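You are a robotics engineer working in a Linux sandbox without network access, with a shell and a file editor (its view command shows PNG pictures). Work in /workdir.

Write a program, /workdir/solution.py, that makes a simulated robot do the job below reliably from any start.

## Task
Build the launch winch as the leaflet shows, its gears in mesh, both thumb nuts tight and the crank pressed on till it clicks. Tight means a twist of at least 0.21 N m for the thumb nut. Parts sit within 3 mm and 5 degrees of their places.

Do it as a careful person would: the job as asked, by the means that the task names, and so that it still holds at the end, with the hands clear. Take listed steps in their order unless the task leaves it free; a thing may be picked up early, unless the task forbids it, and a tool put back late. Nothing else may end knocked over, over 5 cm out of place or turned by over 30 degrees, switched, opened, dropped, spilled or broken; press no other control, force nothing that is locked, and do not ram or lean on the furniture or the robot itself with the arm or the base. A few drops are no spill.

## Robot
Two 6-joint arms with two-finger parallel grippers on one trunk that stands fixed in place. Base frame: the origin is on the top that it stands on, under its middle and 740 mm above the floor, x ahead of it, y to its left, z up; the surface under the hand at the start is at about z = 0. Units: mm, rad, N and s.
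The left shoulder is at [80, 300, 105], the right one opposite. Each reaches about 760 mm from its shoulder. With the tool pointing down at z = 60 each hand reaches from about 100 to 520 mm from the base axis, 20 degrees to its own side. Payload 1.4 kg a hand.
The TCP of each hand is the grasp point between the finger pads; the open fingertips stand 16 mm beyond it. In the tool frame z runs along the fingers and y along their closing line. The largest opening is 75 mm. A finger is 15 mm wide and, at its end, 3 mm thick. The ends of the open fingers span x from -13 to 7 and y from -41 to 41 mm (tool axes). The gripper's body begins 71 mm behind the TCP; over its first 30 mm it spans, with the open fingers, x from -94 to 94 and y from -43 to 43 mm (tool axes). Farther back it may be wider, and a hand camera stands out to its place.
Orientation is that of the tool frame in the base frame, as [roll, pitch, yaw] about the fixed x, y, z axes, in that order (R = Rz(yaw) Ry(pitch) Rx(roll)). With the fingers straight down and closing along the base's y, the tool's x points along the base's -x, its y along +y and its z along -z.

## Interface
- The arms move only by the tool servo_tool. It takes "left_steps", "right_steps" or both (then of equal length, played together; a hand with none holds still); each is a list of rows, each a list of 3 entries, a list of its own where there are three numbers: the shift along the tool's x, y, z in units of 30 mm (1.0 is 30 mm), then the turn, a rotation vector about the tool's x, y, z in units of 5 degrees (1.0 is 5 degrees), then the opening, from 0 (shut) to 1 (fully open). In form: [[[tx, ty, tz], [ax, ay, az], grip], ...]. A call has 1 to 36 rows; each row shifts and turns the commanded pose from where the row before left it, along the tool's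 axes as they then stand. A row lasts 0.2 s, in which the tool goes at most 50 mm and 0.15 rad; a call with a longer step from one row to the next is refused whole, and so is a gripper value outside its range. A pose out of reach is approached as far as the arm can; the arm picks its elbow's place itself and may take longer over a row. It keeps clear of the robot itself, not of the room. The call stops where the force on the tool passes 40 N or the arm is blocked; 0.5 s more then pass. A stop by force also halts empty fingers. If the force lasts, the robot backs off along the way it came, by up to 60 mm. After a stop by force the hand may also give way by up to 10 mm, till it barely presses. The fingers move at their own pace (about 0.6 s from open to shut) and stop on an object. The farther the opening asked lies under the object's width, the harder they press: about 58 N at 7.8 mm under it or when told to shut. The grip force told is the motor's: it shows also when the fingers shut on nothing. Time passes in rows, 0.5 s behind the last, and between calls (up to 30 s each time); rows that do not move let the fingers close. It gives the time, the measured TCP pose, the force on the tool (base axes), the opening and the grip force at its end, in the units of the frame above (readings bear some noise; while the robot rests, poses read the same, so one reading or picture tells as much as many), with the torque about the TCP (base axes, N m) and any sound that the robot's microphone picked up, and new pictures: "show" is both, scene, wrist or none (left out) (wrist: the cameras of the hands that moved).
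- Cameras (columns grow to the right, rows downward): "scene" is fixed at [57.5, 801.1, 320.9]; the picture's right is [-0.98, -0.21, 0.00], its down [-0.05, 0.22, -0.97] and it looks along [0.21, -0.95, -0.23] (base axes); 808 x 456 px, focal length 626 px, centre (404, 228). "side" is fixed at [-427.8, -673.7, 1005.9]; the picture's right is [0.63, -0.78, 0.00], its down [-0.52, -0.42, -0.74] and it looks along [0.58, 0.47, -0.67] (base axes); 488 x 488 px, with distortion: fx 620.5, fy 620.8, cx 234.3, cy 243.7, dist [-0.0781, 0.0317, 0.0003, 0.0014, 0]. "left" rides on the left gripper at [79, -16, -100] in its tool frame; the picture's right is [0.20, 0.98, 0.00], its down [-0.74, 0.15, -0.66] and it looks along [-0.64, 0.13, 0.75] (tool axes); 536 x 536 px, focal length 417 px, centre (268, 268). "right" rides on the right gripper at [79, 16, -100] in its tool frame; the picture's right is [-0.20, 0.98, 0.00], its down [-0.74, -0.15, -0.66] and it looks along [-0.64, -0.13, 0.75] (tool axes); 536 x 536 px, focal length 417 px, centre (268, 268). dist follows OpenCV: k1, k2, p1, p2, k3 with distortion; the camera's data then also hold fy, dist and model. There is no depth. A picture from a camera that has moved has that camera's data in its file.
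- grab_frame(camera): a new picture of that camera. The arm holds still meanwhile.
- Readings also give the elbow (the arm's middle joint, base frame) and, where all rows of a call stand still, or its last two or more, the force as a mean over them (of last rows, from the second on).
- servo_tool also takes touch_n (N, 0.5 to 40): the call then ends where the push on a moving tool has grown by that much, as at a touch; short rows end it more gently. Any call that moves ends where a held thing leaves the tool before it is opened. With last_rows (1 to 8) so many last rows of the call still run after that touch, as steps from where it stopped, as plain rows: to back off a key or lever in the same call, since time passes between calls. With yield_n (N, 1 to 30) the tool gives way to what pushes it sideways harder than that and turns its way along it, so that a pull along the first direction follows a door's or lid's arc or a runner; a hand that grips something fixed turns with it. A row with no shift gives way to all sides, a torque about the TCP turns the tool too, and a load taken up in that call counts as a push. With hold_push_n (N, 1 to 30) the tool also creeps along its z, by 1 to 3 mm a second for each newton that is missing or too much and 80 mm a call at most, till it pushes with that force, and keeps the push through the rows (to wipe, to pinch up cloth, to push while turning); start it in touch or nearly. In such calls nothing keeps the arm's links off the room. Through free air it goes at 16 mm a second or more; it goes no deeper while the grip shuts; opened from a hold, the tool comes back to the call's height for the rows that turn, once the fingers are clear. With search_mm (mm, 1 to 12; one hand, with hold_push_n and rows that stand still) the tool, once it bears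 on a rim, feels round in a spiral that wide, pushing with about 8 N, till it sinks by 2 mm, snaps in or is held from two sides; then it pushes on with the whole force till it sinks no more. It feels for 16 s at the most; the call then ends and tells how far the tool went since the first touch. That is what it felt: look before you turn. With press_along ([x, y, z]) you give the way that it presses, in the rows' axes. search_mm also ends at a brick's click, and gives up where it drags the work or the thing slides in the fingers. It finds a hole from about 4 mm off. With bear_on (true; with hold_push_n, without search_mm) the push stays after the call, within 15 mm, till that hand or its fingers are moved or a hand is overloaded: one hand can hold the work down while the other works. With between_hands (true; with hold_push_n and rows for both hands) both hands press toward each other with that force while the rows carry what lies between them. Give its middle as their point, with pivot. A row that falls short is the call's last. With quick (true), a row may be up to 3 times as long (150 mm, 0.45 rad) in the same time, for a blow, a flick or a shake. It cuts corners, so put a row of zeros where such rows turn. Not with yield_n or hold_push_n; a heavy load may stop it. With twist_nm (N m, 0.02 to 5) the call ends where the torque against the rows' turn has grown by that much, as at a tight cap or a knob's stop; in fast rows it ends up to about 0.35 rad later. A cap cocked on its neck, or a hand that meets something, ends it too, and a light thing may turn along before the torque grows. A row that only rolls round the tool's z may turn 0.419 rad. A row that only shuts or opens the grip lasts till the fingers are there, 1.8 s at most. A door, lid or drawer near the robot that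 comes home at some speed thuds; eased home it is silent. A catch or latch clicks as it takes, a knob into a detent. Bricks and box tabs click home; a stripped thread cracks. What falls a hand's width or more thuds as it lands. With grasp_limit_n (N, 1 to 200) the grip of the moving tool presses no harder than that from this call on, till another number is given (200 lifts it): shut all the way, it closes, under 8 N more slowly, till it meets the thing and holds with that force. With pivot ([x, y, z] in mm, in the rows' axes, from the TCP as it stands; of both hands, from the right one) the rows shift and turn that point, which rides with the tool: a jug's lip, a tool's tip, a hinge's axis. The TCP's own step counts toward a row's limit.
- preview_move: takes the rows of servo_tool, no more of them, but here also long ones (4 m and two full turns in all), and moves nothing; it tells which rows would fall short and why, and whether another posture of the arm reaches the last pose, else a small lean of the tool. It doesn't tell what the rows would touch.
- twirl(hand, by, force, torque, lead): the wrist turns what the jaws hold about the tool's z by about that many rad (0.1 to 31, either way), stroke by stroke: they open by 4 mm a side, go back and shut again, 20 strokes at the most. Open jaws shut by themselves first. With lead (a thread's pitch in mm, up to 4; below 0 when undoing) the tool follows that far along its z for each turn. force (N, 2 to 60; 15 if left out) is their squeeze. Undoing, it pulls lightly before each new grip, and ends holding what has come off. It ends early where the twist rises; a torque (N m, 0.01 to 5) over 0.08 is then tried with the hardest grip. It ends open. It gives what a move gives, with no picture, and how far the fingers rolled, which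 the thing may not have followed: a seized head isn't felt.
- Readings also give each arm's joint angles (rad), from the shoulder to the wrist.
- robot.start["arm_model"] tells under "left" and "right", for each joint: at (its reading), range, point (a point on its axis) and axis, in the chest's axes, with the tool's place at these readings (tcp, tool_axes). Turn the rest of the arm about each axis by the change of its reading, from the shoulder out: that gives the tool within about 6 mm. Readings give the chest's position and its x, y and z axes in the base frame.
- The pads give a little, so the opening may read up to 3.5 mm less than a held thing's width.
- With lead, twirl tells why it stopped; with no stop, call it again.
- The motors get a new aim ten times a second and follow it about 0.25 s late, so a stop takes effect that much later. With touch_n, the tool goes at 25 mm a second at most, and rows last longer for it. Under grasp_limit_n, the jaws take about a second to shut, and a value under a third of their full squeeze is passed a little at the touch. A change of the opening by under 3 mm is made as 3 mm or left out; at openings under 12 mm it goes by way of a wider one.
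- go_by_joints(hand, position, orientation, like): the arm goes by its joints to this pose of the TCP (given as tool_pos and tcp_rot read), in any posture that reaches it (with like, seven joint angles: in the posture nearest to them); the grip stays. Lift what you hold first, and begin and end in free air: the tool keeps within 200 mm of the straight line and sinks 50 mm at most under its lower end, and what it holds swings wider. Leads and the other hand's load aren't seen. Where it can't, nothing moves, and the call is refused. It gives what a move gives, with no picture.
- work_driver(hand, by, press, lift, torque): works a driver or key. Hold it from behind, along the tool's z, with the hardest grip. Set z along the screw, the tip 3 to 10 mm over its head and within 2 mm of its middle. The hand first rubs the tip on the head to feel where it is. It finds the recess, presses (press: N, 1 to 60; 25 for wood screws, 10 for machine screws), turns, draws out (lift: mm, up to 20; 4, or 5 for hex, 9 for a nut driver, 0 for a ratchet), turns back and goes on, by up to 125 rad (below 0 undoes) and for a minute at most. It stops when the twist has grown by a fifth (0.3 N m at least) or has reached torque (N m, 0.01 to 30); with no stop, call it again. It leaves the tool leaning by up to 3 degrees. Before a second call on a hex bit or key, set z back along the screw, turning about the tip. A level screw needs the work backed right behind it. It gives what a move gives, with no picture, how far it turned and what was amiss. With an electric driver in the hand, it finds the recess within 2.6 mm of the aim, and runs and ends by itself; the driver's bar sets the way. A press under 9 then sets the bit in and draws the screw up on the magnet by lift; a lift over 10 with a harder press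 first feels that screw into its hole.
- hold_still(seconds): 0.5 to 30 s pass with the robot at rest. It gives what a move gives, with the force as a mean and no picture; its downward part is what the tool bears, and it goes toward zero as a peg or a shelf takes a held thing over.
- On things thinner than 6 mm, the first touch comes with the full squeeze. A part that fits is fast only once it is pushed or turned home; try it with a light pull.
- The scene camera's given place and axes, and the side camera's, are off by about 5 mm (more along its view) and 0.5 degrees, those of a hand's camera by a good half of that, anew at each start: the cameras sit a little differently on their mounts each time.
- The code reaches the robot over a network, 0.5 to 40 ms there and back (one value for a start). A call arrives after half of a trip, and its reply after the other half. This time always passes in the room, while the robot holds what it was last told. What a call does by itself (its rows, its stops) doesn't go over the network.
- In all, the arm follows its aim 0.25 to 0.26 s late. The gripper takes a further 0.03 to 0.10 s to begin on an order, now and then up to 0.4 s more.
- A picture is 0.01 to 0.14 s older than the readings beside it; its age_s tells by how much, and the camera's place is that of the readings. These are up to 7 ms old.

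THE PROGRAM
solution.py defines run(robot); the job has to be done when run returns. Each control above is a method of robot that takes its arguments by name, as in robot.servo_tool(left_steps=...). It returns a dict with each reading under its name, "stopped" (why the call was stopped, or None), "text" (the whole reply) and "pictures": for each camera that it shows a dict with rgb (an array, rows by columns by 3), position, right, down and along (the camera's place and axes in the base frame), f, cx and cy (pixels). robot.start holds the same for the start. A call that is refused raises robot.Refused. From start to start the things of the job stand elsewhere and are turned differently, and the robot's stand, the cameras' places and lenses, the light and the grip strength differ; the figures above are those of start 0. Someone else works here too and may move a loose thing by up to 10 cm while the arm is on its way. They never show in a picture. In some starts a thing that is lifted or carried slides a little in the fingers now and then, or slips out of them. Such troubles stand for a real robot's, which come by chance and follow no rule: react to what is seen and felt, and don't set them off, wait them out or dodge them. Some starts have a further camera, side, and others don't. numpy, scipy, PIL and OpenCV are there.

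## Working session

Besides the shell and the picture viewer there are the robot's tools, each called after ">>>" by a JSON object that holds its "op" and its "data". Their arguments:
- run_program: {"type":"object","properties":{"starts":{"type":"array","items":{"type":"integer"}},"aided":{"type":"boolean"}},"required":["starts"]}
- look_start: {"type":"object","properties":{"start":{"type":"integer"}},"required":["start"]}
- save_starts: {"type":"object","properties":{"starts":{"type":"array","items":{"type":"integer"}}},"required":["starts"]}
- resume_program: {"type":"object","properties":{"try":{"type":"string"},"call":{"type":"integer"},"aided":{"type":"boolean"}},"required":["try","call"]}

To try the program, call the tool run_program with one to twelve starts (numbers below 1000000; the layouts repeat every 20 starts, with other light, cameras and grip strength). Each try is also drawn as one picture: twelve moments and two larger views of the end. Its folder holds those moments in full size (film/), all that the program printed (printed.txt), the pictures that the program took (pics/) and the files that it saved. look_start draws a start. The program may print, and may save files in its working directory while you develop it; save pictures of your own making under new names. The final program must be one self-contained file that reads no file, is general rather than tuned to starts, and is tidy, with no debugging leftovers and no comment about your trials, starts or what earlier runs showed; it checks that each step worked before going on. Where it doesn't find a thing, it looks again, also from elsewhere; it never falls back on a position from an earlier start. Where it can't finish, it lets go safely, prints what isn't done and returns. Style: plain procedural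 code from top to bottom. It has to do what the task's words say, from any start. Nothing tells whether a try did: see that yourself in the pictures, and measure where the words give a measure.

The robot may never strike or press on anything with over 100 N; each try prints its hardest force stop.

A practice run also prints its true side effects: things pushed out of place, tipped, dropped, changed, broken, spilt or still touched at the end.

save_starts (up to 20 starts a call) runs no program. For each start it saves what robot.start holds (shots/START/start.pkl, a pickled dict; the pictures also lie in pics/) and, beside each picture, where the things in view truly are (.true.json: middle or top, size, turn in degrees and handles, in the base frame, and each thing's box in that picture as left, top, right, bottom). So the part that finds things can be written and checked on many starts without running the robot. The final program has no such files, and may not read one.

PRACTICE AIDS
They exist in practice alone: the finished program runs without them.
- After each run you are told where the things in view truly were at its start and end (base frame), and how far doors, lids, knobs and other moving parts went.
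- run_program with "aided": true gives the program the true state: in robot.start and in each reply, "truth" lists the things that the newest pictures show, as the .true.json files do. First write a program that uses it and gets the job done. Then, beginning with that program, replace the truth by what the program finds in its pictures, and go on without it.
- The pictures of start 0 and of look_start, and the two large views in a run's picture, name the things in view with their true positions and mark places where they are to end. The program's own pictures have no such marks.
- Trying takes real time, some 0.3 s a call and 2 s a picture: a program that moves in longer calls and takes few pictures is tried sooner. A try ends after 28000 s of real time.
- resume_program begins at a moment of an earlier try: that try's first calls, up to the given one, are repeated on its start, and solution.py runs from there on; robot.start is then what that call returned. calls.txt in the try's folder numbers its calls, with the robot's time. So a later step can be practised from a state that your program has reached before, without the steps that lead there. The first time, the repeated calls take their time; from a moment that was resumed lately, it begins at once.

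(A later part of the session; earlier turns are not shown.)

>>> {"op": "run_program", "data": {"starts": [140,141,142,143,144,145,146,147,148,149,150,151], "aided": false}}

```text
start 140: the program ran to its end; ended at 1319 s after 692 calls; force stops 0; side effects: none; picture: runs/029_start140/film.png
truly, at the start (base frame, mm): steel axle middle [225.0, 190.0, 44.0], turned -90.0 degrees; steel axle middle [225.0, 154.0, 44.0], turned -90.0 degrees; steel axle middle [225.0, 118.0, 44.0], turned -90.0 degrees; pinion shaft middle [226.0, 253.0, 51.0], turned 113.0 degrees; short spacer middle [279.0, -307.0, 14.0], turned 7.0 degrees; tall spacer middle [236.0, -255.0, 18.0], turned -154.0 degrees; double gear middle [438.0, -292.0, 32.0], turned -101.0 degrees; double gear middle [374.0, 253.0, 27.0], turned 85.0 degrees; drum gear middle [300.0, -240.0, 23.0], turned -80.0 degrees; bridge plate middle [408.0, -60.0, 23.0], turned -90.0 degrees; thumb nut middle [355.0, 77.0, 16.0], turned 159.0 degrees; thumb nut middle [407.0, -364.0, 16.0], turned -155.0 degrees; winch crank middle [430.0, 119.0, 19.0], turned -155.0 degrees; duster middle [281.0, 464.0, 18.0], its own corners [[375.0, 516.0, 5.0], [372.0, 429.0, 10.0], [190.0, 457.0, 1.0], [243.0, 550.0, 1.0]], 25% lying open; winch frame middle [285.0, -60.0, 51.0], turned -90.0 degrees; winch board middle [320.0, -60.0, 11.0], turned -90.0 degrees
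truly, at the end (base frame, mm): steel axle middle [286.0, -123.0, 48.0], turned -106.0 degrees; steel axle middle [286.0, -84.0, 48.0], turned -91.0 degrees; steel axle middle [286.0, -43.0, 48.0], turned -150.0 degrees; pinion shaft middle [286.0, -3.0, 55.0], turned 164.0 degrees; short spacer middle [286.0, -84.0, 32.0], turned 161.0 degrees; tall spacer middle [286.0, -124.0, 36.0], turned -159.0 degrees; double gear middle [286.0, -43.0, 50.0], turned 174.0 degrees; double gear middle [286.0, -84.0, 54.0], turned 3.0 degrees; drum gear middle [286.0, -124.0, 59.0], turned 25.0 degrees; bridge plate middle [286.0, -60.0, 77.0], turned -90.0 degrees; thumb nut middle [286.0, 45.0, 88.0], turned -2.0 degrees; thumb nut middle [286.0, -165.0, 88.0], turned -91.0 degrees; winch crank middle [293.0, -10.0, 103.0], turned -44.0 degrees; duster middle [281.0, 464.0, 18.0], its own corners [[375.0, 516.0, 5.0], [372.0, 429.0, 10.0], [190.0, 457.0, 1.0], [243.0, 550.0, 1.0]], 25% lying open; teal t-shirt middle [293.0, -561.0, 32.0], its own corners (two of the hem, then the upper outer ends) [[214.0, -565.0, 1.0], [286.0, -557.0, 1.0], [342.0, -659.0, 1.0], [238.0, -484.0, 1.0]], the middle of its top edge [377.0, -583.0, 5.0], 21% lying open; red tape gun middle [364.0, 819.0, 29.0], turned 10.0 degrees
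the crank cannot be taken as it lies.
ALL DONE
real 1597 cpu 127 MB 274 calls 692 clock 1319

start 141: the program ran to its end; ended at 1315 s after 707 calls; force stops 0; side effects: none; picture: runs/029_start141/film.png
truly, at the start (base frame, mm): steel axle middle [225.0, 90.0, 44.0], turned -90.0 degrees; steel axle middle [225.0, 54.0, 44.0], turned -90.0 degrees; steel axle middle [225.0, 18.0, 44.0], turned -90.0 degrees; pinion shaft middle [28.0, 131.0, 42.0], turned -120.0 degrees; short spacer middle [237.0, -361.0, 14.0], turned 6.0 degrees; tall spacer middle [268.0, -433.0, 18.0], turned -146.0 degrees; double gear middle [364.0, -457.0, 32.0], turned 40.0 degrees; double gear middle [319.0, 134.0, 27.0], turned 111.0 degrees; drum gear middle [379.0, -331.0, 23.0], turned 89.0 degrees; bridge plate middle [408.0, -160.0, 23.0], turned -90.0 degrees; thumb nut middle [263.0, 9.0, 16.0], turned 137.0 degrees; thumb nut middle [230.0, -446.0, 16.0], turned -90.0 degrees; winch crank middle [463.0, -18.0, 19.0], turned 121.0 degrees; duster middle [281.0, 364.0, 18.0], its own corners [[375.0, 416.0, 5.0], [372.0, 329.0, 10.0], [190.0, 357.0, 1.0], [243.0, 450.0, 1.0]], 25% lying open; winch board middle [320.0, -160.0, 11.0], turned -90.0 degrees; winch frame middle [285.0, -160.0, 51.0], turned -90.0 degrees
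truly, at the end (base frame, mm): steel axle middle [285.0, -183.0, 48.0], turned -120.0 degrees; steel axle middle [286.0, -143.0, 48.0], turned -62.0 degrees; steel axle middle [285.0, -223.0, 48.0], turned -90.0 degrees; pinion shaft middle [286.0, -103.0, 55.0], turned -119.0 degrees; short spacer middle [286.0, -183.0, 32.0], turned 65.0 degrees; tall spacer middle [285.0, -223.0, 36.0], turned -111.0 degrees; double gear middle [286.0, -143.0, 50.0], turned -1.0 degrees; double gear middle [286.0, -183.0, 54.0], turned 77.0 degrees; drum gear middle [285.0, -223.0, 59.0], turned 120.0 degrees; bridge plate middle [286.0, -160.0, 77.0], turned -91.0 degrees; thumb nut middle [286.0, -55.0, 88.0], turned 157.0 degrees; thumb nut middle [285.0, -265.0, 88.0], turned -116.0 degrees; winch crank middle [283.0, -93.0, 103.0], turned 105.0 degrees; duster middle [281.0, 364.0, 18.0], its own corners [[375.0, 416.0, 5.0], [372.0, 329.0, 10.0], [190.0, 357.0, 1.0], [243.0, 450.0, 1.0]], 25% lying open; teal t-shirt middle [293.0, -661.0, 32.0], its own corners (two of the hem, then the upper outer ends) [[214.0, -665.0, 1.0], [286.0, -657.0, 1.0], [342.0, -759.0, 1.0], [238.0, -584.0, 1.0]], the middle of its top edge [377.0, -683.0, 5.0], 21% lying open; winch frame middle [286.0, -160.0, 51.0], turned -90.0 degrees
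ALL DONE
real 1582 cpu 130 MB 241 calls 707 clock 1315

start 142: the program ran to its end; ended at 1249 s after 654 calls; force stops 0; side effects: none; picture: runs/029_start142/film.png
truly, at the start (base frame, mm): steel axle middle [225.0, 90.0, 44.0], turned -90.0 degrees; steel axle middle [225.0, 54.0, 44.0], turned -90.0 degrees; steel axle middle [225.0, 18.0, 44.0], turned -90.0 degrees; pinion shaft middle [179.0, 81.0, 51.0], turned 66.0 degrees; short spacer middle [306.0, -412.0, 14.0], turned -165.0 degrees; tall spacer middle [216.0, -420.0, 18.0], turned 113.0 degrees; double gear middle [363.0, -464.0, 32.0], turned -3.0 degrees; double gear middle [316.0, 169.0, 25.0], turned 18.0 degrees; drum gear middle [434.0, -377.0, 23.0], turned -138.0 degrees; bridge plate middle [408.0, -160.0, 23.0], turned -90.0 degrees; thumb nut middle [455.0, -59.0, 16.0], turned -158.0 degrees; thumb nut middle [285.0, -464.0, 16.0], turned 57.0 degrees; winch crank middle [337.0, 6.0, 19.0], turned 178.0 degrees; duster middle [281.0, 364.0, 18.0], its own corners [[375.0, 416.0, 5.0], [372.0, 329.0, 10.0], [190.0, 357.0, 1.0], [243.0, 450.0, 1.0]], 25% lying open; winch board middle [320.0, -160.0, 11.0], turned -90.0 degrees; winch frame middle [285.0, -160.0, 51.0], turned -90.0 degrees
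truly, at the end (base frame, mm): steel axle middle [285.0, -223.0, 48.0], turned -91.0 degrees; steel axle middle [285.0, -183.0, 48.0], turned -119.0 degrees; steel axle middle [286.0, -143.0, 48.0], turned -150.0 degrees; pinion shaft middle [286.0, -103.0, 55.0], turned 60.0 degrees; short spacer middle [285.0, -183.0, 32.0], turned -63.0 degrees; tall spacer middle [285.0, -223.0, 36.0], turned 162.0 degrees; double gear middle [286.0, -143.0, 50.0], turned -39.0 degrees; double gear middle [285.0, -183.0, 54.0], turned -100.0 degrees; drum gear middle [285.0, -223.0, 59.0], turned -22.0 degrees; bridge plate middle [285.0, -161.0, 77.0], turned -90.0 degrees; thumb nut middle [286.0, -55.0, 88.0], turned 138.0 degrees; thumb nut middle [285.0, -265.0, 88.0], turned -164.0 degrees; winch crank middle [290.0, -94.0, 103.0], turned 61.0 degrees; duster middle [281.0, 364.0, 18.0], its own corners [[375.0, 416.0, 5.0], [372.0, 329.0, 10.0], [190.0, 357.0, 1.0], [243.0, 450.0, 1.0]], 25% lying open; teal t-shirt middle [293.0, -661.0, 32.0], its own corners (two of the hem, then the upper outer ends) [[214.0, -665.0, 1.0], [286.0, -657.0, 1.0], [342.0, -759.0, 1.0], [238.0, -584.0, 1.0]], the middle of its top edge [377.0, -683.0, 5.0], 21% lying open; red tape gun middle [364.0, 719.0, 29.0], turned 10.0 degrees
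ALL DONE
real 1458 cpu 107 MB 214 calls 654 clock 1249

start 143: the program ran to its end; ended at 1317 s after 694 calls; force stops 0; side effects: none; picture: runs/029_start143/film.png
truly, at the start (base frame, mm): steel axle middle [225.0, 90.0, 44.0], turned -90.0 degrees; steel axle middle [225.0, 54.0, 44.0], turned -90.0 degrees; steel axle middle [225.0, 18.0, 44.0], turned -90.0 degrees; pinion shaft middle [126.0, 166.0, 42.0], turned -37.0 degrees; short spacer middle [278.0, -407.0, 14.0], turned 155.0 degrees; tall spacer middle [215.0, -392.0, 18.0], turned -90.0 degrees; double gear middle [339.0, -474.0, 32.0], turned -144.0 degrees; double gear middle [281.0, 156.0, 27.0], turned 110.0 degrees; drum gear middle [300.0, -340.0, 23.0], turned -80.0 degrees; bridge plate middle [408.0, -160.0, 23.0], turned -90.0 degrees; thumb nut middle [355.0, -43.0, 16.0], turned 112.0 degrees; thumb nut middle [230.0, -446.0, 16.0], turned -90.0 degrees; winch crank middle [260.0, 2.0, 19.0], turned -75.0 degrees; duster middle [281.0, 364.0, 18.0], its own corners [[375.0, 416.0, 5.0], [372.0, 329.0, 10.0], [190.0, 357.0, 1.0], [243.0, 450.0, 1.0]], 25% lying open; winch board middle [320.0, -160.0, 11.0], turned -90.0 degrees; winch frame middle [285.0, -160.0, 51.0], turned -90.0 degrees
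truly, at the end (base frame, mm): steel axle middle [285.0, -223.0, 48.0], turned -119.0 degrees; steel axle middle [285.0, -143.0, 48.0], turned -75.0 degrees; steel axle middle [285.0, -183.0, 48.0], turned -118.0 degrees; pinion shaft middle [285.0, -103.0, 55.0], turned -105.0 degrees; short spacer middle [285.0, -183.0, 32.0], turned -101.0 degrees; tall spacer middle [285.0, -223.0, 36.0], turned -44.0 degrees; double gear middle [286.0, -143.0, 50.0], turned -174.0 degrees; double gear middle [285.0, -183.0, 54.0], turned 74.0 degrees; drum gear middle [285.0, -223.0, 59.0], turned 32.0 degrees; bridge plate middle [285.0, -160.0, 77.0], turned -90.0 degrees; thumb nut middle [285.0, -55.0, 88.0], turned 64.0 degrees; thumb nut middle [285.0, -265.0, 88.0], turned 55.0 degrees; winch crank middle [276.0, -106.0, 103.0], turned -164.0 degrees; duster middle [281.0, 364.0, 18.0], its own corners [[375.0, 416.0, 5.0], [372.0, 329.0, 10.0], [190.0, 357.0, 1.0], [243.0, 450.0, 1.0]], 25% lying open; teal t-shirt middle [293.0, -661.0, 32.0], its own corners (two of the hem, then the upper outer ends) [[214.0, -665.0, 1.0], [286.0, -657.0, 1.0], [342.0, -759.0, 1.0], [238.0, -584.0, 1.0]], the middle of its top edge [377.0, -683.0, 5.0], 21% lying open; red tape gun middle [364.0, 719.0, 29.0], turned 10.0 degrees
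the crank cannot be taken as it lies.
ALL DONE
real 1578 cpu 143 MB 226 calls 694 clock 1317

start 144: the program ran to its end; ended at 1355 s after 733 calls; force stops 0; side effects: none; picture: runs/029_start144/film.png
truly, at the start (base frame, mm): steel axle middle [225.0, 190.0, 44.0], turned -90.0 degrees; steel axle middle [225.0, 154.0, 44.0], turned -90.0 degrees; steel axle middle [225.0, 118.0, 44.0], turned -90.0 degrees; pinion shaft middle [119.0, 221.0, 42.0], turned 90.0 degrees; short spacer middle [309.0, -336.0, 14.0], turned -4.0 degrees; tall spacer middle [215.0, -292.0, 18.0], turned -90.0 degrees; double gear middle [410.0, -367.0, 32.0], turned 98.0 degrees; double gear middle [286.0, 193.0, 27.0], turned -62.0 degrees; drum gear middle [300.0, -240.0, 23.0], turned -80.0 degrees; bridge plate middle [408.0, -60.0, 23.0], turned -90.0 degrees; thumb nut middle [356.0, -56.0, 16.0], turned 12.0 degrees; thumb nut middle [386.0, -304.0, 16.0], turned -169.0 degrees; winch crank middle [455.0, 140.0, 19.0], turned 89.0 degrees; duster middle [281.0, 464.0, 18.0], its own corners [[375.0, 516.0, 5.0], [372.0, 429.0, 10.0], [190.0, 457.0, 1.0], [243.0, 550.0, 1.0]], 25% lying open; winch frame middle [285.0, -60.0, 51.0], turned -90.0 degrees; winch board middle [320.0, -60.0, 11.0], turned -90.0 degrees
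truly, at the end (base frame, mm): steel axle middle [286.0, -123.0, 48.0], turned -99.0 degrees; steel axle middle [285.0, -83.0, 48.0], turned -75.0 degrees; steel axle middle [286.0, -43.0, 48.0], turned -61.0 degrees; pinion shaft middle [286.0, -3.0, 55.0], turned 49.0 degrees; short spacer middle [286.0, -83.0, 32.0], turned 40.0 degrees; tall spacer middle [286.0, -123.0, 36.0], turned -89.0 degrees; double gear middle [286.0, -43.0, 50.0], turned 96.0 degrees; double gear middle [285.0, -83.0, 54.0], turned -171.0 degrees; drum gear middle [286.0, -123.0, 59.0], turned 35.0 degrees; bridge plate middle [286.0, -60.0, 77.0], turned -90.0 degrees; thumb nut middle [285.0, 45.0, 88.0], turned -84.0 degrees; thumb nut middle [285.0, -165.0, 88.0], turned -84.0 degrees; winch crank middle [291.0, -12.0, 103.0], turned -58.0 degrees; duster middle [281.0, 464.0, 18.0], its own corners [[375.0, 516.0, 5.0], [372.0, 429.0, 10.0], [190.0, 457.0, 1.0], [243.0, 550.0, 1.0]], 25% lying open; teal t-shirt middle [293.0, -561.0, 32.0], its own corners (two of the hem, then the upper outer ends) [[214.0, -565.0, 1.0], [286.0, -557.0, 1.0], [342.0, -659.0, 1.0], [238.0, -484.0, 1.0]], the middle of its top edge [377.0, -583.0, 5.0], 21% lying open; red tape gun middle [364.0, 819.0, 29.0], turned 10.0 degrees
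ALL DONE
real 1631 cpu 115 MB 266 calls 733 clock 1355

start 145: the program ran to its end; ended at 1692 s after 848 calls; force stops 0; side effects: none; picture: runs/029_start145/film.png
truly, at the start (base frame, mm): steel axle middle [225.0, 190.0, 44.0], turned -90.0 degrees; steel axle middle [225.0, 154.0, 44.0], turned -90.0 degrees; steel axle middle [225.0, 118.0, 44.0], turned -90.0 degrees; pinion shaft middle [125.0, 119.0, 42.0], turned -96.0 degrees; short spacer middle [276.0, -319.0, 14.0], turned -63.0 degrees; tall spacer middle [213.0, -318.0, 18.0], turned -170.0 degrees; double gear middle [353.0, -319.0, 32.0], turned 5.0 degrees; double gear middle [285.0, 182.0, 27.0], turned 49.0 degrees; drum gear middle [300.0, -240.0, 23.0], turned -80.0 degrees; bridge plate middle [408.0, -60.0, 23.0], turned -90.0 degrees; thumb nut middle [356.0, -50.0, 16.0], turned 124.0 degrees; thumb nut middle [454.0, -363.0, 16.0], turned 78.0 degrees; winch crank middle [425.0, 110.0, 19.0], turned 4.0 degrees; duster middle [281.0, 464.0, 18.0], its own corners [[375.0, 516.0, 5.0], [372.0, 429.0, 10.0], [190.0, 457.0, 1.0], [243.0, 550.0, 1.0]], 25% lying open; winch leaflet middle [595.0, -110.0, 133.0], turned -88.0 degrees; winch frame middle [285.0, -60.0, 51.0], turned -90.0 degrees
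truly, at the end (base frame, mm): steel axle middle [285.0, -124.0, 48.0], turned -74.0 degrees; steel axle middle [285.0, -44.0, 48.0], turned -135.0 degrees; steel axle middle [285.0, -84.0, 48.0], turned -59.0 degrees; pinion shaft middle [285.0, -4.0, 55.0], turned 173.0 degrees; short spacer middle [285.0, -83.0, 32.0], turned 19.0 degrees; tall spacer middle [285.0, -124.0, 36.0], turned -24.0 degrees; double gear middle [285.0, -44.0, 50.0], turned -76.0 degrees; double gear middle [285.0, -84.0, 54.0], turned -6.0 degrees; drum gear middle [285.0, -124.0, 59.0], turned 27.0 degrees; bridge plate middle [285.0, -61.0, 77.0], turned -90.0 degrees; thumb nut middle [285.0, 45.0, 88.0], turned 56.0 degrees; thumb nut middle [285.0, -165.0, 88.0], turned 149.0 degrees; winch crank middle [295.0, -1.0, 103.0], turned 15.0 degrees; teal t-shirt middle [293.0, -561.0, 32.0], its own corners (two of the hem, then the upper outer ends) [[214.0, -565.0, 1.0], [286.0, -557.0, 1.0], [342.0, -659.0, 1.0], [238.0, -484.0, 1.0]], the middle of its top edge [377.0, -583.0, 5.0], 21% lying open; duster middle [281.0, 464.0, 18.0], its own corners [[375.0, 516.0, 5.0], [372.0, 429.0, 10.0], [190.0, 457.0, 1.0], [243.0, 550.0, 1.0]], 25% lying open; red tape gun middle [364.0, 819.0, 29.0], turned 10.0 degrees
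 row 10 (left hand): the held thing left the tool; the commanded pose 
the crank does not go home.
the crank cannot be taken as it lies.
ALL DONE
real 1924 cpu 235 MB 234 calls 848 clock 1692

start 146: the program ran to its end; ended at 1376 s after 713 calls; force stops 0; side effects: none; picture: runs/029_start146/film.png
truly, at the start (base frame, mm): steel axle middle [225.0, 390.0, 44.0], turned -90.0 degrees; steel axle middle [225.0, 354.0, 44.0], turned -90.0 degrees; steel axle middle [225.0, 318.0, 44.0], turned -90.0 degrees; pinion shaft middle [117.0, 484.0, 42.0], turned -140.0 degrees; short spacer middle [215.0, -38.0, 14.0], turned -90.0 degrees; tall spacer middle [228.0, -74.0, 18.0], turned -19.0 degrees; double gear middle [383.0, -144.0, 32.0], turned 28.0 degrees; double gear middle [379.0, 410.0, 27.0], turned 103.0 degrees; drum gear middle [300.0, -40.0, 23.0], turned -80.0 degrees; bridge plate middle [408.0, 140.0, 23.0], turned -90.0 degrees; thumb nut middle [356.0, 169.0, 16.0], turned -66.0 degrees; thumb nut middle [290.0, -187.0, 12.0], turned 11.0 degrees; winch crank middle [434.0, 313.0, 19.0], turned 123.0 degrees; teal t-shirt middle [293.0, -361.0, 32.0], its own corners (two of the hem, then the upper outer ends) [[214.0, -365.0, 1.0], [286.0, -357.0, 1.0], [342.0, -459.0, 1.0], [238.0, -284.0, 1.0]], the middle of its top edge [377.0, -383.0, 5.0], 21% lying open; winch board middle [320.0, 140.0, 11.0], turned -90.0 degrees; winch frame middle [285.0, 140.0, 51.0], turned -90.0 degrees
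truly, at the end (base frame, mm): steel axle middle [285.0, 77.0, 48.0], turned -45.0 degrees; steel axle middle [285.0, 157.0, 48.0], turned 135.0 degrees; steel axle middle [285.0, 117.0, 48.0], turned -91.0 degrees; pinion shaft middle [285.0, 197.0, 55.0], turned 136.0 degrees; short spacer middle [285.0, 117.0, 32.0], turned -109.0 degrees; tall spacer middle [285.0, 77.0, 36.0], turned -12.0 degrees; double gear middle [285.0, 157.0, 50.0], turned 108.0 degrees; double gear middle [285.0, 117.0, 54.0], turned 45.0 degrees; drum gear middle [285.0, 77.0, 59.0], turned -161.0 degrees; bridge plate middle [285.0, 140.0, 77.0], turned -90.0 degrees; thumb nut middle [285.0, 245.0, 88.0], turned -59.0 degrees; thumb nut middle [285.0, 35.0, 88.0], turned 71.0 degrees; winch crank middle [292.0, 190.0, 103.0], turned -44.0 degrees; teal t-shirt middle [293.0, -361.0, 32.0], its own corners (two of the hem, then the upper outer ends) [[214.0, -365.0, 1.0], [286.0, -357.0, 1.0], [342.0, -459.0, 1.0], [238.0, -284.0, 1.0]], the middle of its top edge [377.0, -383.0, 5.0], 21% lying open; duster middle [281.0, 664.0, 18.0], its own corners [[375.0, 716.0, 5.0], [372.0, 629.0, 10.0], [190.0, 657.0, 1.0], [243.0, 750.0, 1.0]], 25% lying open; winch frame middle [285.0, 140.0, 51.0], turned -90.0 degrees
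 row 17 (left hand): the held thing left the tool; the commanded pose 
ALL DONE
real 1607 cpu 135 MB 236 calls 713 clock 1376

start 147: the program ran to its end; ended at 1288 s after 736 calls; force stops 0; side effects: none; picture: runs/029_start147/film.png
truly, at the start (base frame, mm): steel axle middle [225.0, -10.0, 44.0], turned -90.0 degrees; steel axle middle [225.0, -46.0, 44.0], turned -90.0 degrees; steel axle middle [225.0, -82.0, 44.0], turned -90.0 degrees; pinion shaft middle [162.0, 52.0, 42.0], turned 129.0 degrees; short spacer middle [219.0, -504.0, 14.0], turned -148.0 degrees; tall spacer middle [268.0, -512.0, 18.0], turned 158.0 degrees; double gear middle [415.0, -578.0, 32.0], turned -115.0 degrees; double gear middle [372.0, 55.0, 27.0], turned -73.0 degrees; drum gear middle [380.0, -476.0, 23.0], turned -80.0 degrees; bridge plate middle [408.0, -260.0, 23.0], turned -90.0 degrees; thumb nut middle [453.0, -334.0, 16.0], turned 152.0 degrees; thumb nut middle [294.0, -578.0, 16.0], turned -70.0 degrees; winch crank middle [456.0, -70.0, 19.0], turned 149.0 degrees; winch board middle [320.0, -260.0, 11.0], turned -90.0 degrees; duster middle [281.0, 264.0, 18.0], its own corners [[375.0, 316.0, 5.0], [372.0, 229.0, 10.0], [190.0, 257.0, 1.0], [243.0, 350.0, 1.0]], 25% lying open; winch frame middle [285.0, -260.0, 51.0], turned -90.0 degrees
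truly, at the end (base frame, mm): steel axle middle [285.0, -323.0, 48.0], turned -89.0 degrees; steel axle middle [285.0, -283.0, 48.0], turned -119.0 degrees; steel axle middle [285.0, -243.0, 48.0], turned -61.0 degrees; pinion shaft middle [285.0, -203.0, 55.0], turned 120.0 degrees; short spacer middle [285.0, -283.0, 32.0], turned -130.0 degrees; tall spacer middle [284.0, -323.0, 36.0], turned -112.0 degrees; double gear middle [284.0, -243.0, 50.0], turned -90.0 degrees; double gear middle [284.0, -283.0, 54.0], turned -91.0 degrees; drum gear middle [284.0, -323.0, 59.0], turned -13.0 degrees; bridge plate middle [285.0, -260.0, 77.0], turned -90.0 degrees; thumb nut middle [284.0, -365.0, 88.0], turned 151.0 degrees; thumb nut middle [285.0, -155.0, 88.0], turned -151.0 degrees; winch crank middle [294.0, -208.0, 103.0], turned -30.0 degrees; duster middle [281.0, 264.0, 18.0], its own corners [[375.0, 316.0, 5.0], [372.0, 229.0, 10.0], [190.0, 257.0, 1.0], [243.0, 350.0, 1.0]], 25% lying open; winch frame middle [285.0, -260.0, 51.0], turned -90.0 degrees; teal t-shirt middle [293.0, -761.0, 32.0], its own corners (two of the hem, then the upper outer ends) [[214.0, -765.0, 1.0], [286.0, -757.0, 1.0], [342.0, -859.0, 1.0], [238.0, -684.0, 1.0]], the middle of its top edge [377.0, -783.0, 5.0], 21% lying open
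 row 5 (right hand): the held thing left the tool; the commanded pose 
the crank is not where it was.
ALL DONE
real 1514 cpu 85 MB 239 calls 736 clock 1288

start 148: the program ran to its end; ended at 1230 s after 663 calls; force stops 0; side effects: none; picture: runs/029_start148/film.png
truly, at the start (base frame, mm): steel axle middle [225.0, 90.0, 44.0], turned -90.0 degrees; steel axle middle [225.0, 54.0, 44.0], turned -90.0 degrees; steel axle middle [225.0, 18.0, 44.0], turned -90.0 degrees; pinion shaft middle [197.0, 156.0, 51.0], turned -156.0 degrees; short spacer middle [295.0, -404.0, 14.0], turned 59.0 degrees; tall spacer middle [222.0, -434.0, 18.0], turned 171.0 degrees; double gear middle [419.0, -407.0, 32.0], turned 2.0 degrees; double gear middle [363.0, 118.0, 27.0], turned 123.0 degrees; drum gear middle [269.0, -332.0, 23.0], turned 174.0 degrees; bridge plate middle [408.0, -160.0, 23.0], turned -90.0 degrees; thumb nut middle [358.0, -129.0, 16.0], turned -161.0 degrees; thumb nut middle [265.0, -489.0, 9.0], turned 41.0 degrees; winch crank middle [455.0, -95.0, 19.0], turned -123.0 degrees; duster middle [281.0, 364.0, 18.0], its own corners [[375.0, 416.0, 5.0], [372.0, 329.0, 10.0], [190.0, 357.0, 1.0], [243.0, 450.0, 1.0]], 25% lying open; winch board middle [320.0, -160.0, 11.0], turned -90.0 degrees; winch frame middle [285.0, -160.0, 51.0], turned -90.0 degrees
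truly, at the end (base frame, mm): steel axle middle [285.0, -223.0, 48.0], turned -92.0 degrees; steel axle middle [286.0, -183.0, 48.0], turned -120.0 degrees; steel axle middle [286.0, -143.0, 48.0], turned -61.0 degrees; pinion shaft middle [286.0, -103.0, 55.0], turned -135.0 degrees; short spacer middle [286.0, -183.0, 32.0], turned 88.0 degrees; tall spacer middle [285.0, -223.0, 36.0], turned -150.0 degrees; double gear middle [286.0, -143.0, 50.0], turned -84.0 degrees; double gear middle [286.0, -183.0, 54.0], turned 99.0 degrees; drum gear middle [285.0, -223.0, 59.0], turned 176.0 degrees; bridge plate middle [286.0, -160.0, 77.0], turned -90.0 degrees; thumb nut middle [286.0, -55.0, 88.0], turned -73.0 degrees; thumb nut middle [285.0, -265.0, 88.0], turned 154.0 degrees; winch crank middle [279.0, -110.0, 103.0], turned -135.0 degrees; duster middle [281.0, 364.0, 18.0], its own corners [[375.0, 416.0, 5.0], [372.0, 329.0, 10.0], [190.0, 357.0, 1.0], [243.0, 450.0, 1.0]], 25% lying open; teal t-shirt middle [293.0, -661.0, 32.0], its own corners (two of the hem, then the upper outer ends) [[214.0, -665.0, 1.0], [286.0, -657.0, 1.0], [342.0, -759.0, 1.0], [238.0, -584.0, 1.0]], the middle of its top edge [377.0, -683.0, 5.0], 21% lying open; red tape gun middle [364.0, 719.0, 29.0], turned 10.0 degrees
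 row 6 (right hand): the held thing left the tool; the commanded pose 
ALL DONE
real 1458 cpu 100 MB 216 calls 663 clock 1230

start 149: the program ran to its end; ended at 1813 s after 893 calls; force stops 0; side effects: none; picture: runs/029_start149/film.png
truly, at the start (base frame, mm): steel axle middle [225.0, 90.0, 44.0], turned -90.0 degrees; steel axle middle [225.0, 54.0, 44.0], turned -90.0 degrees; steel axle middle [225.0, 18.0, 44.0], turned -90.0 degrees; pinion shaft middle [122.0, 125.0, 42.0], turned -148.0 degrees; short spacer middle [215.0, -338.0, 14.0], turned -90.0 degrees; tall spacer middle [215.0, -392.0, 18.0], turned -90.0 degrees; double gear middle [414.0, -433.0, 32.0], turned -75.0 degrees; double gear middle [296.0, 123.0, 27.0], turned -40.0 degrees; drum gear middle [277.0, -375.0, 23.0], turned -22.0 degrees; bridge plate middle [408.0, -160.0, 23.0], turned -90.0 degrees; thumb nut middle [320.0, 18.0, 16.0], turned -90.0 degrees; thumb nut middle [255.0, -449.0, 16.0], turned -81.0 degrees; winch crank middle [433.0, 8.0, 19.0], turned -106.0 degrees; duster middle [281.0, 364.0, 18.0], its own corners [[375.0, 416.0, 5.0], [372.0, 329.0, 10.0], [190.0, 357.0, 1.0], [243.0, 450.0, 1.0]], 25% lying open; winch board middle [320.0, -160.0, 11.0], turned -90.0 degrees; winch frame middle [285.0, -160.0, 51.0], turned -90.0 degrees
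truly, at the end (base frame, mm): steel axle middle [285.0, -183.0, 48.0], turned -75.0 degrees; steel axle middle [285.0, -223.0, 48.0], turned 63.0 degrees; steel axle middle [285.0, -143.0, 48.0], turned -150.0 degrees; pinion shaft middle [285.0, -102.0, 55.0], turned -164.0 degrees; short spacer middle [286.0, -183.0, 32.0], turned -44.0 degrees; tall spacer middle [285.0, -223.0, 36.0], turned -44.0 degrees; double gear middle [285.0, -143.0, 50.0], turned -161.0 degrees; double gear middle [285.0, -183.0, 54.0], turned -60.0 degrees; drum gear middle [285.0, -223.0, 59.0], turned 103.0 degrees; bridge plate middle [285.0, -160.0, 77.0], turned -90.0 degrees; thumb nut middle [285.0, -55.0, 88.0], turned 68.0 degrees; thumb nut middle [286.0, -265.0, 88.0], turned -105.0 degrees; winch crank middle [290.0, -93.0, 103.0], turned 60.0 degrees; duster middle [281.0, 364.0, 18.0], its own corners [[375.0, 416.0, 5.0], [372.0, 329.0, 10.0], [190.0, 357.0, 1.0], [243.0, 450.0, 1.0]], 25% lying open; teal t-shirt middle [293.0, -661.0, 32.0], its own corners (two of the hem, then the upper outer ends) [[214.0, -665.0, 1.0], [286.0, -657.0, 1.0], [342.0, -759.0, 1.0], [238.0, -584.0, 1.0]], the middle of its top edge [377.0, -683.0, 5.0], 21% lying open; winch frame middle [285.0, -160.0, 51.0], turned -90.0 degrees
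 row 13 (right hand): the held thing left the tool; the commanded pose
the axle cannot be taken as it lies.
the axle is not in the fingers.
 row 16 (right hand): the held thing left the tool; the commanded pose
the fingers met something over the part.
 row 5 (right hand): the held thing left the tool; the commanded pose 
the bridge is not where it was.
 row 1 (right hand): the held thing left the tool; the commanded pose 
ALL DONE
real 2084 cpu 362 MB 221 calls 893 clock 1813

start 150: the program ran to its end; ended at 1337 s after 711 calls; force stops 0; side effects: none; picture: runs/029_start150/film.png
truly, at the start (base frame, mm): steel axle middle [175.0, 190.0, 44.0], turned -90.0 degrees; steel axle middle [175.0, 154.0, 44.0], turned -90.0 degrees; steel axle middle [175.0, 118.0, 44.0], turned -90.0 degrees; pinion shaft middle [23.0, 150.0, 42.0], turned 155.0 degrees; short spacer middle [172.0, -269.0, 14.0], turned 101.0 degrees; tall spacer middle [173.0, -321.0, 18.0], turned 21.0 degrees; double gear middle [259.0, -372.0, 32.0], turned 143.0 degrees; double gear middle [252.0, 180.0, 27.0], turned -85.0 degrees; drum gear middle [298.0, -229.0, 23.0], turned -92.0 degrees; bridge plate middle [358.0, -60.0, 23.0], turned -90.0 degrees; thumb nut middle [399.0, 36.0, 16.0], turned 96.0 degrees; thumb nut middle [377.0, -390.0, 9.0], turned 140.0 degrees; winch crank middle [301.0, 65.0, 19.0], turned -51.0 degrees; duster middle [231.0, 464.0, 18.0], its own corners [[325.0, 516.0, 5.0], [322.0, 429.0, 10.0], [140.0, 457.0, 1.0], [193.0, 550.0, 1.0]], 25% lying open; winch leaflet middle [541.0, -47.0, 133.0], turned -91.0 degrees; winch board middle [270.0, -60.0, 11.0], turned -90.0 degrees
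truly, at the end (base frame, mm): steel axle middle [236.0, -83.0, 48.0], turned -136.0 degrees; steel axle middle [236.0, -123.0, 48.0], turned -151.0 degrees; steel axle middle [236.0, -43.0, 48.0], turned -61.0 degrees; pinion shaft middle [237.0, -3.0, 55.0], turned -168.0 degrees; short spacer middle [236.0, -83.0, 32.0], turned -124.0 degrees; tall spacer middle [236.0, -123.0, 36.0], turned -173.0 degrees; double gear middle [236.0, -43.0, 50.0], turned 123.0 degrees; double gear middle [236.0, -83.0, 54.0], turned -169.0 degrees; drum gear middle [236.0, -123.0, 59.0], turned 7.0 degrees; bridge plate middle [236.0, -59.0, 77.0], turned -91.0 degrees; thumb nut middle [236.0, 45.0, 88.0], turned -16.0 degrees; thumb nut middle [235.0, -165.0, 88.0], turned -116.0 degrees; winch crank middle [246.0, -7.0, 103.0], turned -29.0 degrees; teal t-shirt middle [243.0, -561.0, 32.0], its own corners (two of the hem, then the upper outer ends) [[164.0, -565.0, 1.0], [236.0, -557.0, 1.0], [292.0, -659.0, 1.0], [188.0, -484.0, 1.0]], the middle of its top edge [327.0, -583.0, 5.0], 21% lying open; duster middle [231.0, 464.0, 18.0], its own corners [[325.0, 516.0, 5.0], [322.0, 429.0, 10.0], [140.0, 457.0, 1.0], [193.0, 550.0, 1.0]], 25% lying open; red tape gun middle [314.0, 819.0, 29.0], turned 10.0 degrees
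ALL DONE
real 1605 cpu 111 MB 236 calls 711 clock 1337

start 151: the program ran to its end; ended at 1231 s after 670 calls; force stops 0; side effects: none; picture: runs/029_start151/film.png
truly, at the start (base frame, mm): steel axle middle [225.0, 240.0, 44.0], turned -90.0 degrees; steel axle middle [225.0, 204.0, 44.0], turned -90.0 degrees; steel axle middle [225.0, 168.0, 44.0], turned -90.0 degrees; pinion shaft middle [173.0, 228.0, 51.0], turned -161.0 degrees; short spacer middle [215.0, -188.0, 14.0], turned -90.0 degrees; tall spacer middle [254.0, -249.0, 18.0], turned 13.0 degrees; double gear middle [339.0, -341.0, 29.0], turned 28.0 degrees; double gear middle [372.0, 249.0, 27.0], turned 20.0 degrees; drum gear middle [356.0, -206.0, 23.0], turned -39.0 degrees; bridge plate middle [408.0, -10.0, 23.0], turned -90.0 degrees; thumb nut middle [355.0, 50.0, 16.0], turned 80.0 degrees; thumb nut middle [247.0, -305.0, 16.0], turned -172.0 degrees; winch crank middle [377.0, 150.0, 19.0], turned -133.0 degrees; teal t-shirt middle [293.0, -511.0, 32.0], its own corners (two of the hem, then the upper outer ends) [[214.0, -515.0, 1.0], [286.0, -507.0, 1.0], [342.0, -609.0, 1.0], [238.0, -434.0, 1.0]], the middle of its top edge [377.0, -533.0, 5.0], 21% lying open; duster middle [281.0, 514.0, 18.0], its own corners [[375.0, 566.0, 5.0], [372.0, 479.0, 10.0], [190.0, 507.0, 1.0], [243.0, 600.0, 1.0]], 25% lying open; winch frame middle [285.0, -10.0, 51.0], turned -90.0 degrees
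truly, at the end (base frame, mm): steel axle middle [285.0, -73.0, 48.0], turned -45.0 degrees; steel axle middle [286.0, -33.0, 48.0], turned -135.0 degrees; steel axle middle [286.0, 7.0, 48.0], turned -61.0 degrees; pinion shaft middle [286.0, 47.0, 55.0], turned -180.0 degrees; short spacer middle [285.0, -33.0, 32.0], turned 44.0 degrees; double gear middle [286.0, 7.0, 50.0], turned 141.0 degrees; double gear middle [285.0, -33.0, 54.0], turned -48.0 degrees; drum gear middle [285.0, -73.0, 59.0], turned 72.0 degrees; bridge plate middle [285.0, -10.0, 77.0], turned -90.0 degrees; thumb nut middle [286.0, 95.0, 88.0], turned -44.0 degrees; thumb nut middle [286.0, -115.0, 88.0], turned -105.0 degrees; winch crank middle [293.0, 40.0, 103.0], turned -44.0 degrees; teal t-shirt middle [293.0, -511.0, 32.0], its own corners (two of the hem, then the upper outer ends) [[214.0, -515.0, 1.0], [286.0, -507.0, 1.0], [342.0, -609.0, 1.0], [238.0, -434.0, 1.0]], the middle of its top edge [377.0, -533.0, 5.0], 21% lying open; duster middle [281.0, 514.0, 18.0], its own corners [[375.0, 566.0, 5.0], [372.0, 479.0, 10.0], [190.0, 507.0, 1.0], [243.0, 600.0, 1.0]], 25% lying open
ALL DONE
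real 1491 cpu 108 MB 205 calls 670 clock 1231
```

```bash
cd /workdir; for d in runs/029_*; do echo "$d: $(grep -c 'HEARD heard: .*snap' $d/trace.txt) snap; thuds $(grep -c 'HEARD heard: .*thud' $d/trace.txt); $(grep ' tighten ' $d/trace.txt | awk '{printf "%s free %.2f felt %.2f | ", $3,$4,$5}') bugs $(grep -c BUG $d/trace.txt)"; done; grep -h HEARD runs/029_*/trace.txt | sed 's/.*heard: //' | cut -c1-30 | sort | uniq -c
```

```text
runs/029_start140: 1 snap; thuds 0; True free 0.04 felt 0.51 | True free 0.05 felt 0.52 |  bugs 0
runs/029_start141: 1 snap; thuds 0; True free 0.04 felt 0.54 | True free 0.05 felt 0.59 |  bugs 0
runs/029_start142: 1 snap; thuds 0; True free 0.06 felt 0.55 | True free 0.04 felt 0.52 |  bugs 0
runs/029_start143: 1 snap; thuds 0; True free 0.04 felt 0.49 | True free 0.04 felt 0.48 |  bugs 0
runs/029_start144: 1 snap; thuds 0; True free 0.04 felt 0.46 | True free 0.04 felt 0.47 |  bugs 0
runs/029_start145: 1 snap; thuds 0; True free 0.04 felt 0.51 | True free 0.04 felt 0.47 |  bugs 0
runs/029_start146: 1 snap; thuds 1; True free 0.04 felt 0.50 | True free 0.04 felt 0.47 |  bugs 0
runs/029_start147: 1 snap; thuds 0; True free 0.04 felt 0.52 | True free 0.04 felt 0.52 |  bugs 0
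runs/029_start148: 1 snap; thuds 0; True free 0.04 felt 0.53 | True free 0.04 felt 0.50 |  bugs 0
runs/029_start149: 1 snap; thuds 0; True free 0.04 felt 0.54 | True free 0.04 felt 0.52 |  bugs 0
runs/029_start150: 1 snap; thuds 0; True free 0.04 felt 0.51 | True free 0.04 felt 0.51 |  bugs 0
runs/029_start151: 1 snap; thuds 0; True free 0.03 felt 0.56 | True free 0.04 felt 0.53 |  bugs 0
      1 snap stopped in row 13 (left h
      3 snap stopped in row 13 (right 
      1 snap stopped in row 14 (left h
      2 snap stopped in row 14 (right 
      1 snap stopped in row 15 (left h
      1 snap stopped in row 15 (right 
      1 snap stopped in row 16 (left h
      1 snap stopped in row 16 (right 
      1 snap stopped in row 17 (right 
      1 thud stopped in row 17 (left h
```

View /workdir/runs/029_start151/film.png

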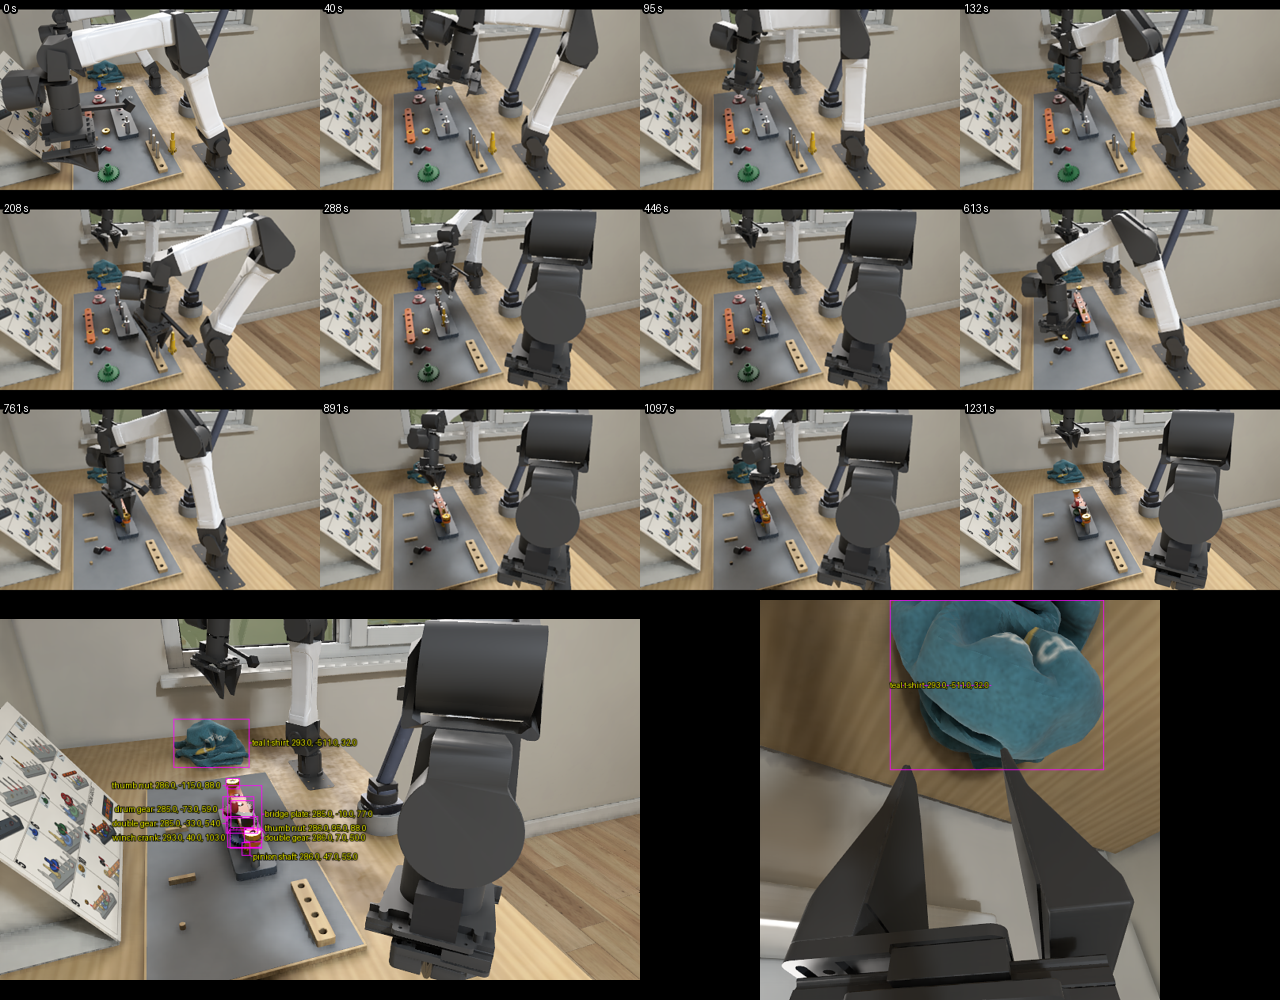

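```bash
cd /workdir; for s in 140 143 145; do echo == $s; n=$(grep "STEP crank" runs/029_start$s/trace.txt | sed 's/#\([0-9]*\).*/\1/'); ./tf 029_start$s $n 400 | grep -v "MARK\|route\| look . pic .* held" | grep "locate\|!\|relay\|shove" | cut -c1-120; done
```

```text
== 140
#605 locate crank 0.91 d305 [161.1 165.2 20.3 | -24.9 65.0 yaw -154.7]
#608 locate crank 0.80 d188 [160.8 165.2 20.4 | -23.3 66.7 yaw -156.5]
#608 relay ('left', '6.2', '[31.6 180.0 10.3 | 10.0 0.1 yaw 0.3]')
#611   ! pick_up the crank cannot be taken as it lies
#615 locate crank 0.82 d164 [158.8 166.4 19.9 | -24.1 65.9 yaw -156.0]
#615 relay ('left', '8.5', '[51.1 169.0 19.6 | -55.7 34.3 yaw -124.4]')
#634 locate crank 0.85 d163 [51.7 166.7 20.1 | -55.8 34.2 yaw -124.2]
#634 relay ('left', '5.7', '[31.6 180.0 10.3 | 10.0 0.0 yaw 0.3]')
#653 locate crank 0.82 d188 [28.4 179.1 8.9 | -0.0 0.0 yaw -17.2]
== 143
#590 locate crank 0.97 d241 [-8.1 175.8 20.5 | -76.1 -13.9 yaw -76.3]
#593 locate crank 0.92 d194 [-8.0 175.1 22.8 | -76.9 -11.6 yaw -77.2]
#593 relay ('right', '8.7', '[27.7 165.3 22.9 | -40.6 48.7 yaw -138.0]')
#613 locate crank 0.81 d166 [29.9 165.2 21.5 | -41.5 48.1 yaw -137.7]
#613 relay ('left', '5.5', '[11.6 180.0 10.3 | 10.0 -0.1 yaw -0.4]')
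#635 locate crank 0.63 d186 [16.6 183.1 47.7 | -7.1 -7.3 yaw -55.5]
#635 relay ('left', '4.2', '[7.1 175.4 44.0 | 23.9 13.8 yaw -56.7]')
#638   ! pick_up the crank cannot be taken as it lies
#641 locate crank 0.85 d171 [10.9 179.7 8.8 | -0.0 0.0 yaw -45.1]
== 145
#687 locate crank 0.96 d288 [129.4 192.5 20.9 | 3.0 -86.8 yaw 3.2]
#690 locate crank 0.93 d184 [125.6 190.4 18.4 | 3.1 -86.9 yaw 3.2]
#690 relay ('left', '72.7', '[19.1 191.3 20.1 | 54.5 -35.4 yaw 54.6]')
#739   ! slide_home the crank does not go home
#752 locate crank 0.90 d161 [-4.6 166.6 22.5 | 28.0 -62.0 yaw 28.3]
#752 relay ('right', '6.7', '[51.6 240.0 10.3 | 10.0 0.1 yaw 0.7]')
#756   ! pick_up the crank cannot be taken as it lies
#760 locate crank 0.92 d158 [-3.7 164.4 20.7 | 27.8 -62.2 yaw 28.0]
#760 relay ('left', '9.1', '[-0.4 191.9 20.3 | 52.3 -37.7 yaw 52.4]')
#780 locate crank 0.90 d173 [-1.7 192.8 21.1 | 51.6 -38.4 yaw 51.8]
#780 relay ('right', '5.7', '[11.6 180.0 10.3 | 10.0 0.1 yaw 0.7]')
#803 locate crank 0.95 d300 [13.1 179.1 8.7 | 0.0 -0.0 yaw 106.6]
```

```bash
cd /workdir; ./tf 029_start145 690 75 | grep -v "route\|^#[0-9]* plan" | cut -c1-140; python3 vw.py 029_start145 712,720,725,737,745,752 300
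```

```text
#690 look r pic 183 NOREG tool [114.6 139.7 80.9 | 15.5 26.7 yaw -119.1]
#690 locate crank 0.93 d184 [125.6 190.4 18.4 | 3.1 -86.9 yaw 3.2]
#690 relay ('left', '72.7', '[19.1 191.3 20.1 | 54.5 -35.4 yaw 54.6]')
#693 look l pic 184 reg tool [147.8 159.0 66.0 | 2.5 10.2 yaw 94.2]
#699 look l pic 185 reg held 0.63 [129.7 189.0 22.1 | 3.4 -85.5 yaw 4.0] inhand [ 0.03  0.6  -0.05  0.68  0.22 -0.86]
#701 MARK pick_up clock 1397
#703 look l pic 186 NOREG held 0.73 [-0.9 60.3 119.4 | -0.1 -0.3 yaw -15.7] inhand [-0.14  1.28 -0.31  0.25  0.09 -1.85]
#703 MARK bring clock 1402
#705 look l pic 187 NOREG held 0.72 [0.6 57.5 111.9 | -0.3 0.0 yaw -15.6] inhand [-0.06  1.15 -0.28  0.23  0.02 -1.87]
#707 look l pic 188 NOREG held 0.57 [0.3 56.9 104.6 | -0.3 -0.7 yaw -14.6] inhand [ 0.02  1.   -0.8   0.96  0.17 -0.77]
#709 look l pic 189 NOREG held 0.66 [-0.0 57.5 100.7 | 0.3 -0.9 yaw -15.1] inhand [-0.01  1.43 -0.37  1.58  0.45 -1.3 ]
#711 look l pic 190 NOREG held 0.49 [0.0 54.9 92.1 | -0.2 0.8 yaw -13.1] inhand [ 0.08 -0.06 -0.8   0.39  0.07  1.02]
#711 MARK engage clock 1413
#713 look l pic 191 NOREG held 0.52 [-0.9 53.3 92.9 | -0.6 1.5 yaw -13.1] inhand [ 0.07 -0.32 -0.78  0.37  0.06  1.43]
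#715   wiggle None [-2.9 54.9 92.8 | 0.3 0.6 yaw -13.3] F[ 2.1 -0.7 -0.1] w11.5
#717 look l pic 192 NOREG held 0.72 [-2.5 54.7 92.6 | 0.2 1.4 yaw -13.3] inhand [ 0.08 -0.23 -0.81  0.25  0.02  1.17]
#719   wiggle None [-3.1 54.6 92.7 | 0.4 1.0 yaw -13.9] F[ 1.6 -0.4  0.7] w11.5
#721 look l pic 193 NOREG held 0.69 [-2.5 54.2 92.4 | 0.2 1.4 yaw -13.6] inhand [ 0.08 -0.21 -0.82  0.24  0.02  1.09]
#723   wiggle None [-3.6 54.8 92.9 | -0.1 1.1 yaw -14.1] F[1.5 0.  1.5] w11.5
#725 look l pic 194 NOREG held 0.69 [-2.6 54.0 92.7 | -0.2 1.8 yaw -13.5] inhand [ 0.09 -0.25 -0.83  0.2   0.02  1.15]
#727   wiggle None [-3.9 55.2 93.0 | 0.1 1.2 yaw -14.0] F[ 1.9 -0.7  0.2] w11.5
#729 look l pic 195 NOREG held 0.79 [-3.0 54.4 92.8 | 0.0 1.7 yaw -13.5] inhand [ 0.09 -0.31 -0.83  0.15  0.01  1.19]
#731   wiggle None [-4.4 55.2 93.9 | 0.1 1.4 yaw -14.0] F[ 1.3 -0.1  0.4] w11.5
#733 look l pic 196 NOREG held 0.00 [-4.0 54.4 93.7 | 0.3 1.3 yaw -13.5] inhand [ 0.09 -0.31 -0.83  0.15  0.01  1.19]
#735   wiggle None [-4.9 55.4 94.0 | 0.6 1.2 yaw -14.1] F[ 1.2 -1.1  0.1] w11.5
#737 look l pic 197 NOREG held 0.86 [-3.8 52.5 93.7 | -0.7 2.6 yaw -14.3] inhand [ 0.1  -0.39 -0.85  0.12  0.01  1.2 ]
#739   wiggle None [-5.7 53.4 94.0 | -0.5 2.6 yaw -15.1] F[ 0.7 -0.5 -0.4] w11.5
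#739   ! slide_home the crank does not go home
#746 look l pic 198 reg held 0.68 [-4.6 172.2 43.9 | 18.7 -34.6 yaw 17.5] inhand [-0.12  1.07 -0.11  1.2   0.25 -0.31]
#746 MARK bring clock 1476
#752 look l pic 199 reg tool [22.4 169.1 84.9 | 18.3 -34.5 yaw 119.2]
#752 MARK put_down clock 1485
#752 MARK recovered clock 1485
#752 locate crank 0.90 d161 [-4.6 166.6 22.5 | 28.0 -62.0 yaw 28.3]
#752 relay ('right', '6.7', '[51.6 240.0 10.3 | 10.0 0.1 yaw 0.7]')
#756 look r pic 200 reg tool [43.3 147.5 67.4 | -26.7 32.1 yaw -73.3]
#756   ! pick_up the crank cannot be taken as it lies
#760 MARK recovered clock 1510
#760 locate crank 0.92 d158 [-3.7 164.4 20.7 | 27.8 -62.2 yaw 28.0]
#760 relay ('left', '9.1', '[-0.4 191.9 20.3 | 52.3 -37.7 yaw 52.4]')
#764 look l pic 201 reg tool [4.1 157.9 70.4 | -7.4 -2.8 yaw -152.3]
#770 look l pic 202 reg held 0.67 [-3.9 163.9 21.1 | 28.4 -61.4 yaw 29.0] inhand [-0.46  0.66 -0.65 -0.17  0.09  0.77]
#772 MARK pick_up clock 1556
#774 look l pic 203 reg held 0.63 [-2.8 193.0 46.4 | 51.4 -38.5 yaw 51.7] inhand [-0.64  0.8  -0.59 -0.11  0.01  0.42]
#774 MARK bring clock 1559
#780 look l pic 204 reg tool [8.2 187.4 68.8 | -8.7 -9.9 yaw -128.0]
713 held 0.52 [-0.9 53.3 92.9 | -0.6 1.5 yaw -13.1]
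721 held 0.69 [-2.5 54.2 92.4 | 0.2 1.4 yaw -13.6]
725 held 0.69 [-2.6 54.0 92.7 | -0.2 1.8 yaw -13.5]
737 held 0.86 [-3.8 52.5 93.7 | -0.7 2.6 yaw -14.3]
746 held 0.68 [-4.6 172.2 43.9 | 18.7 -34.6 yaw 17.5]
752 True [('crank', np.float64(0.9), '[-4.6 166.6 22.5 | 28.0 -62.0 yaw 28.3]')]
```

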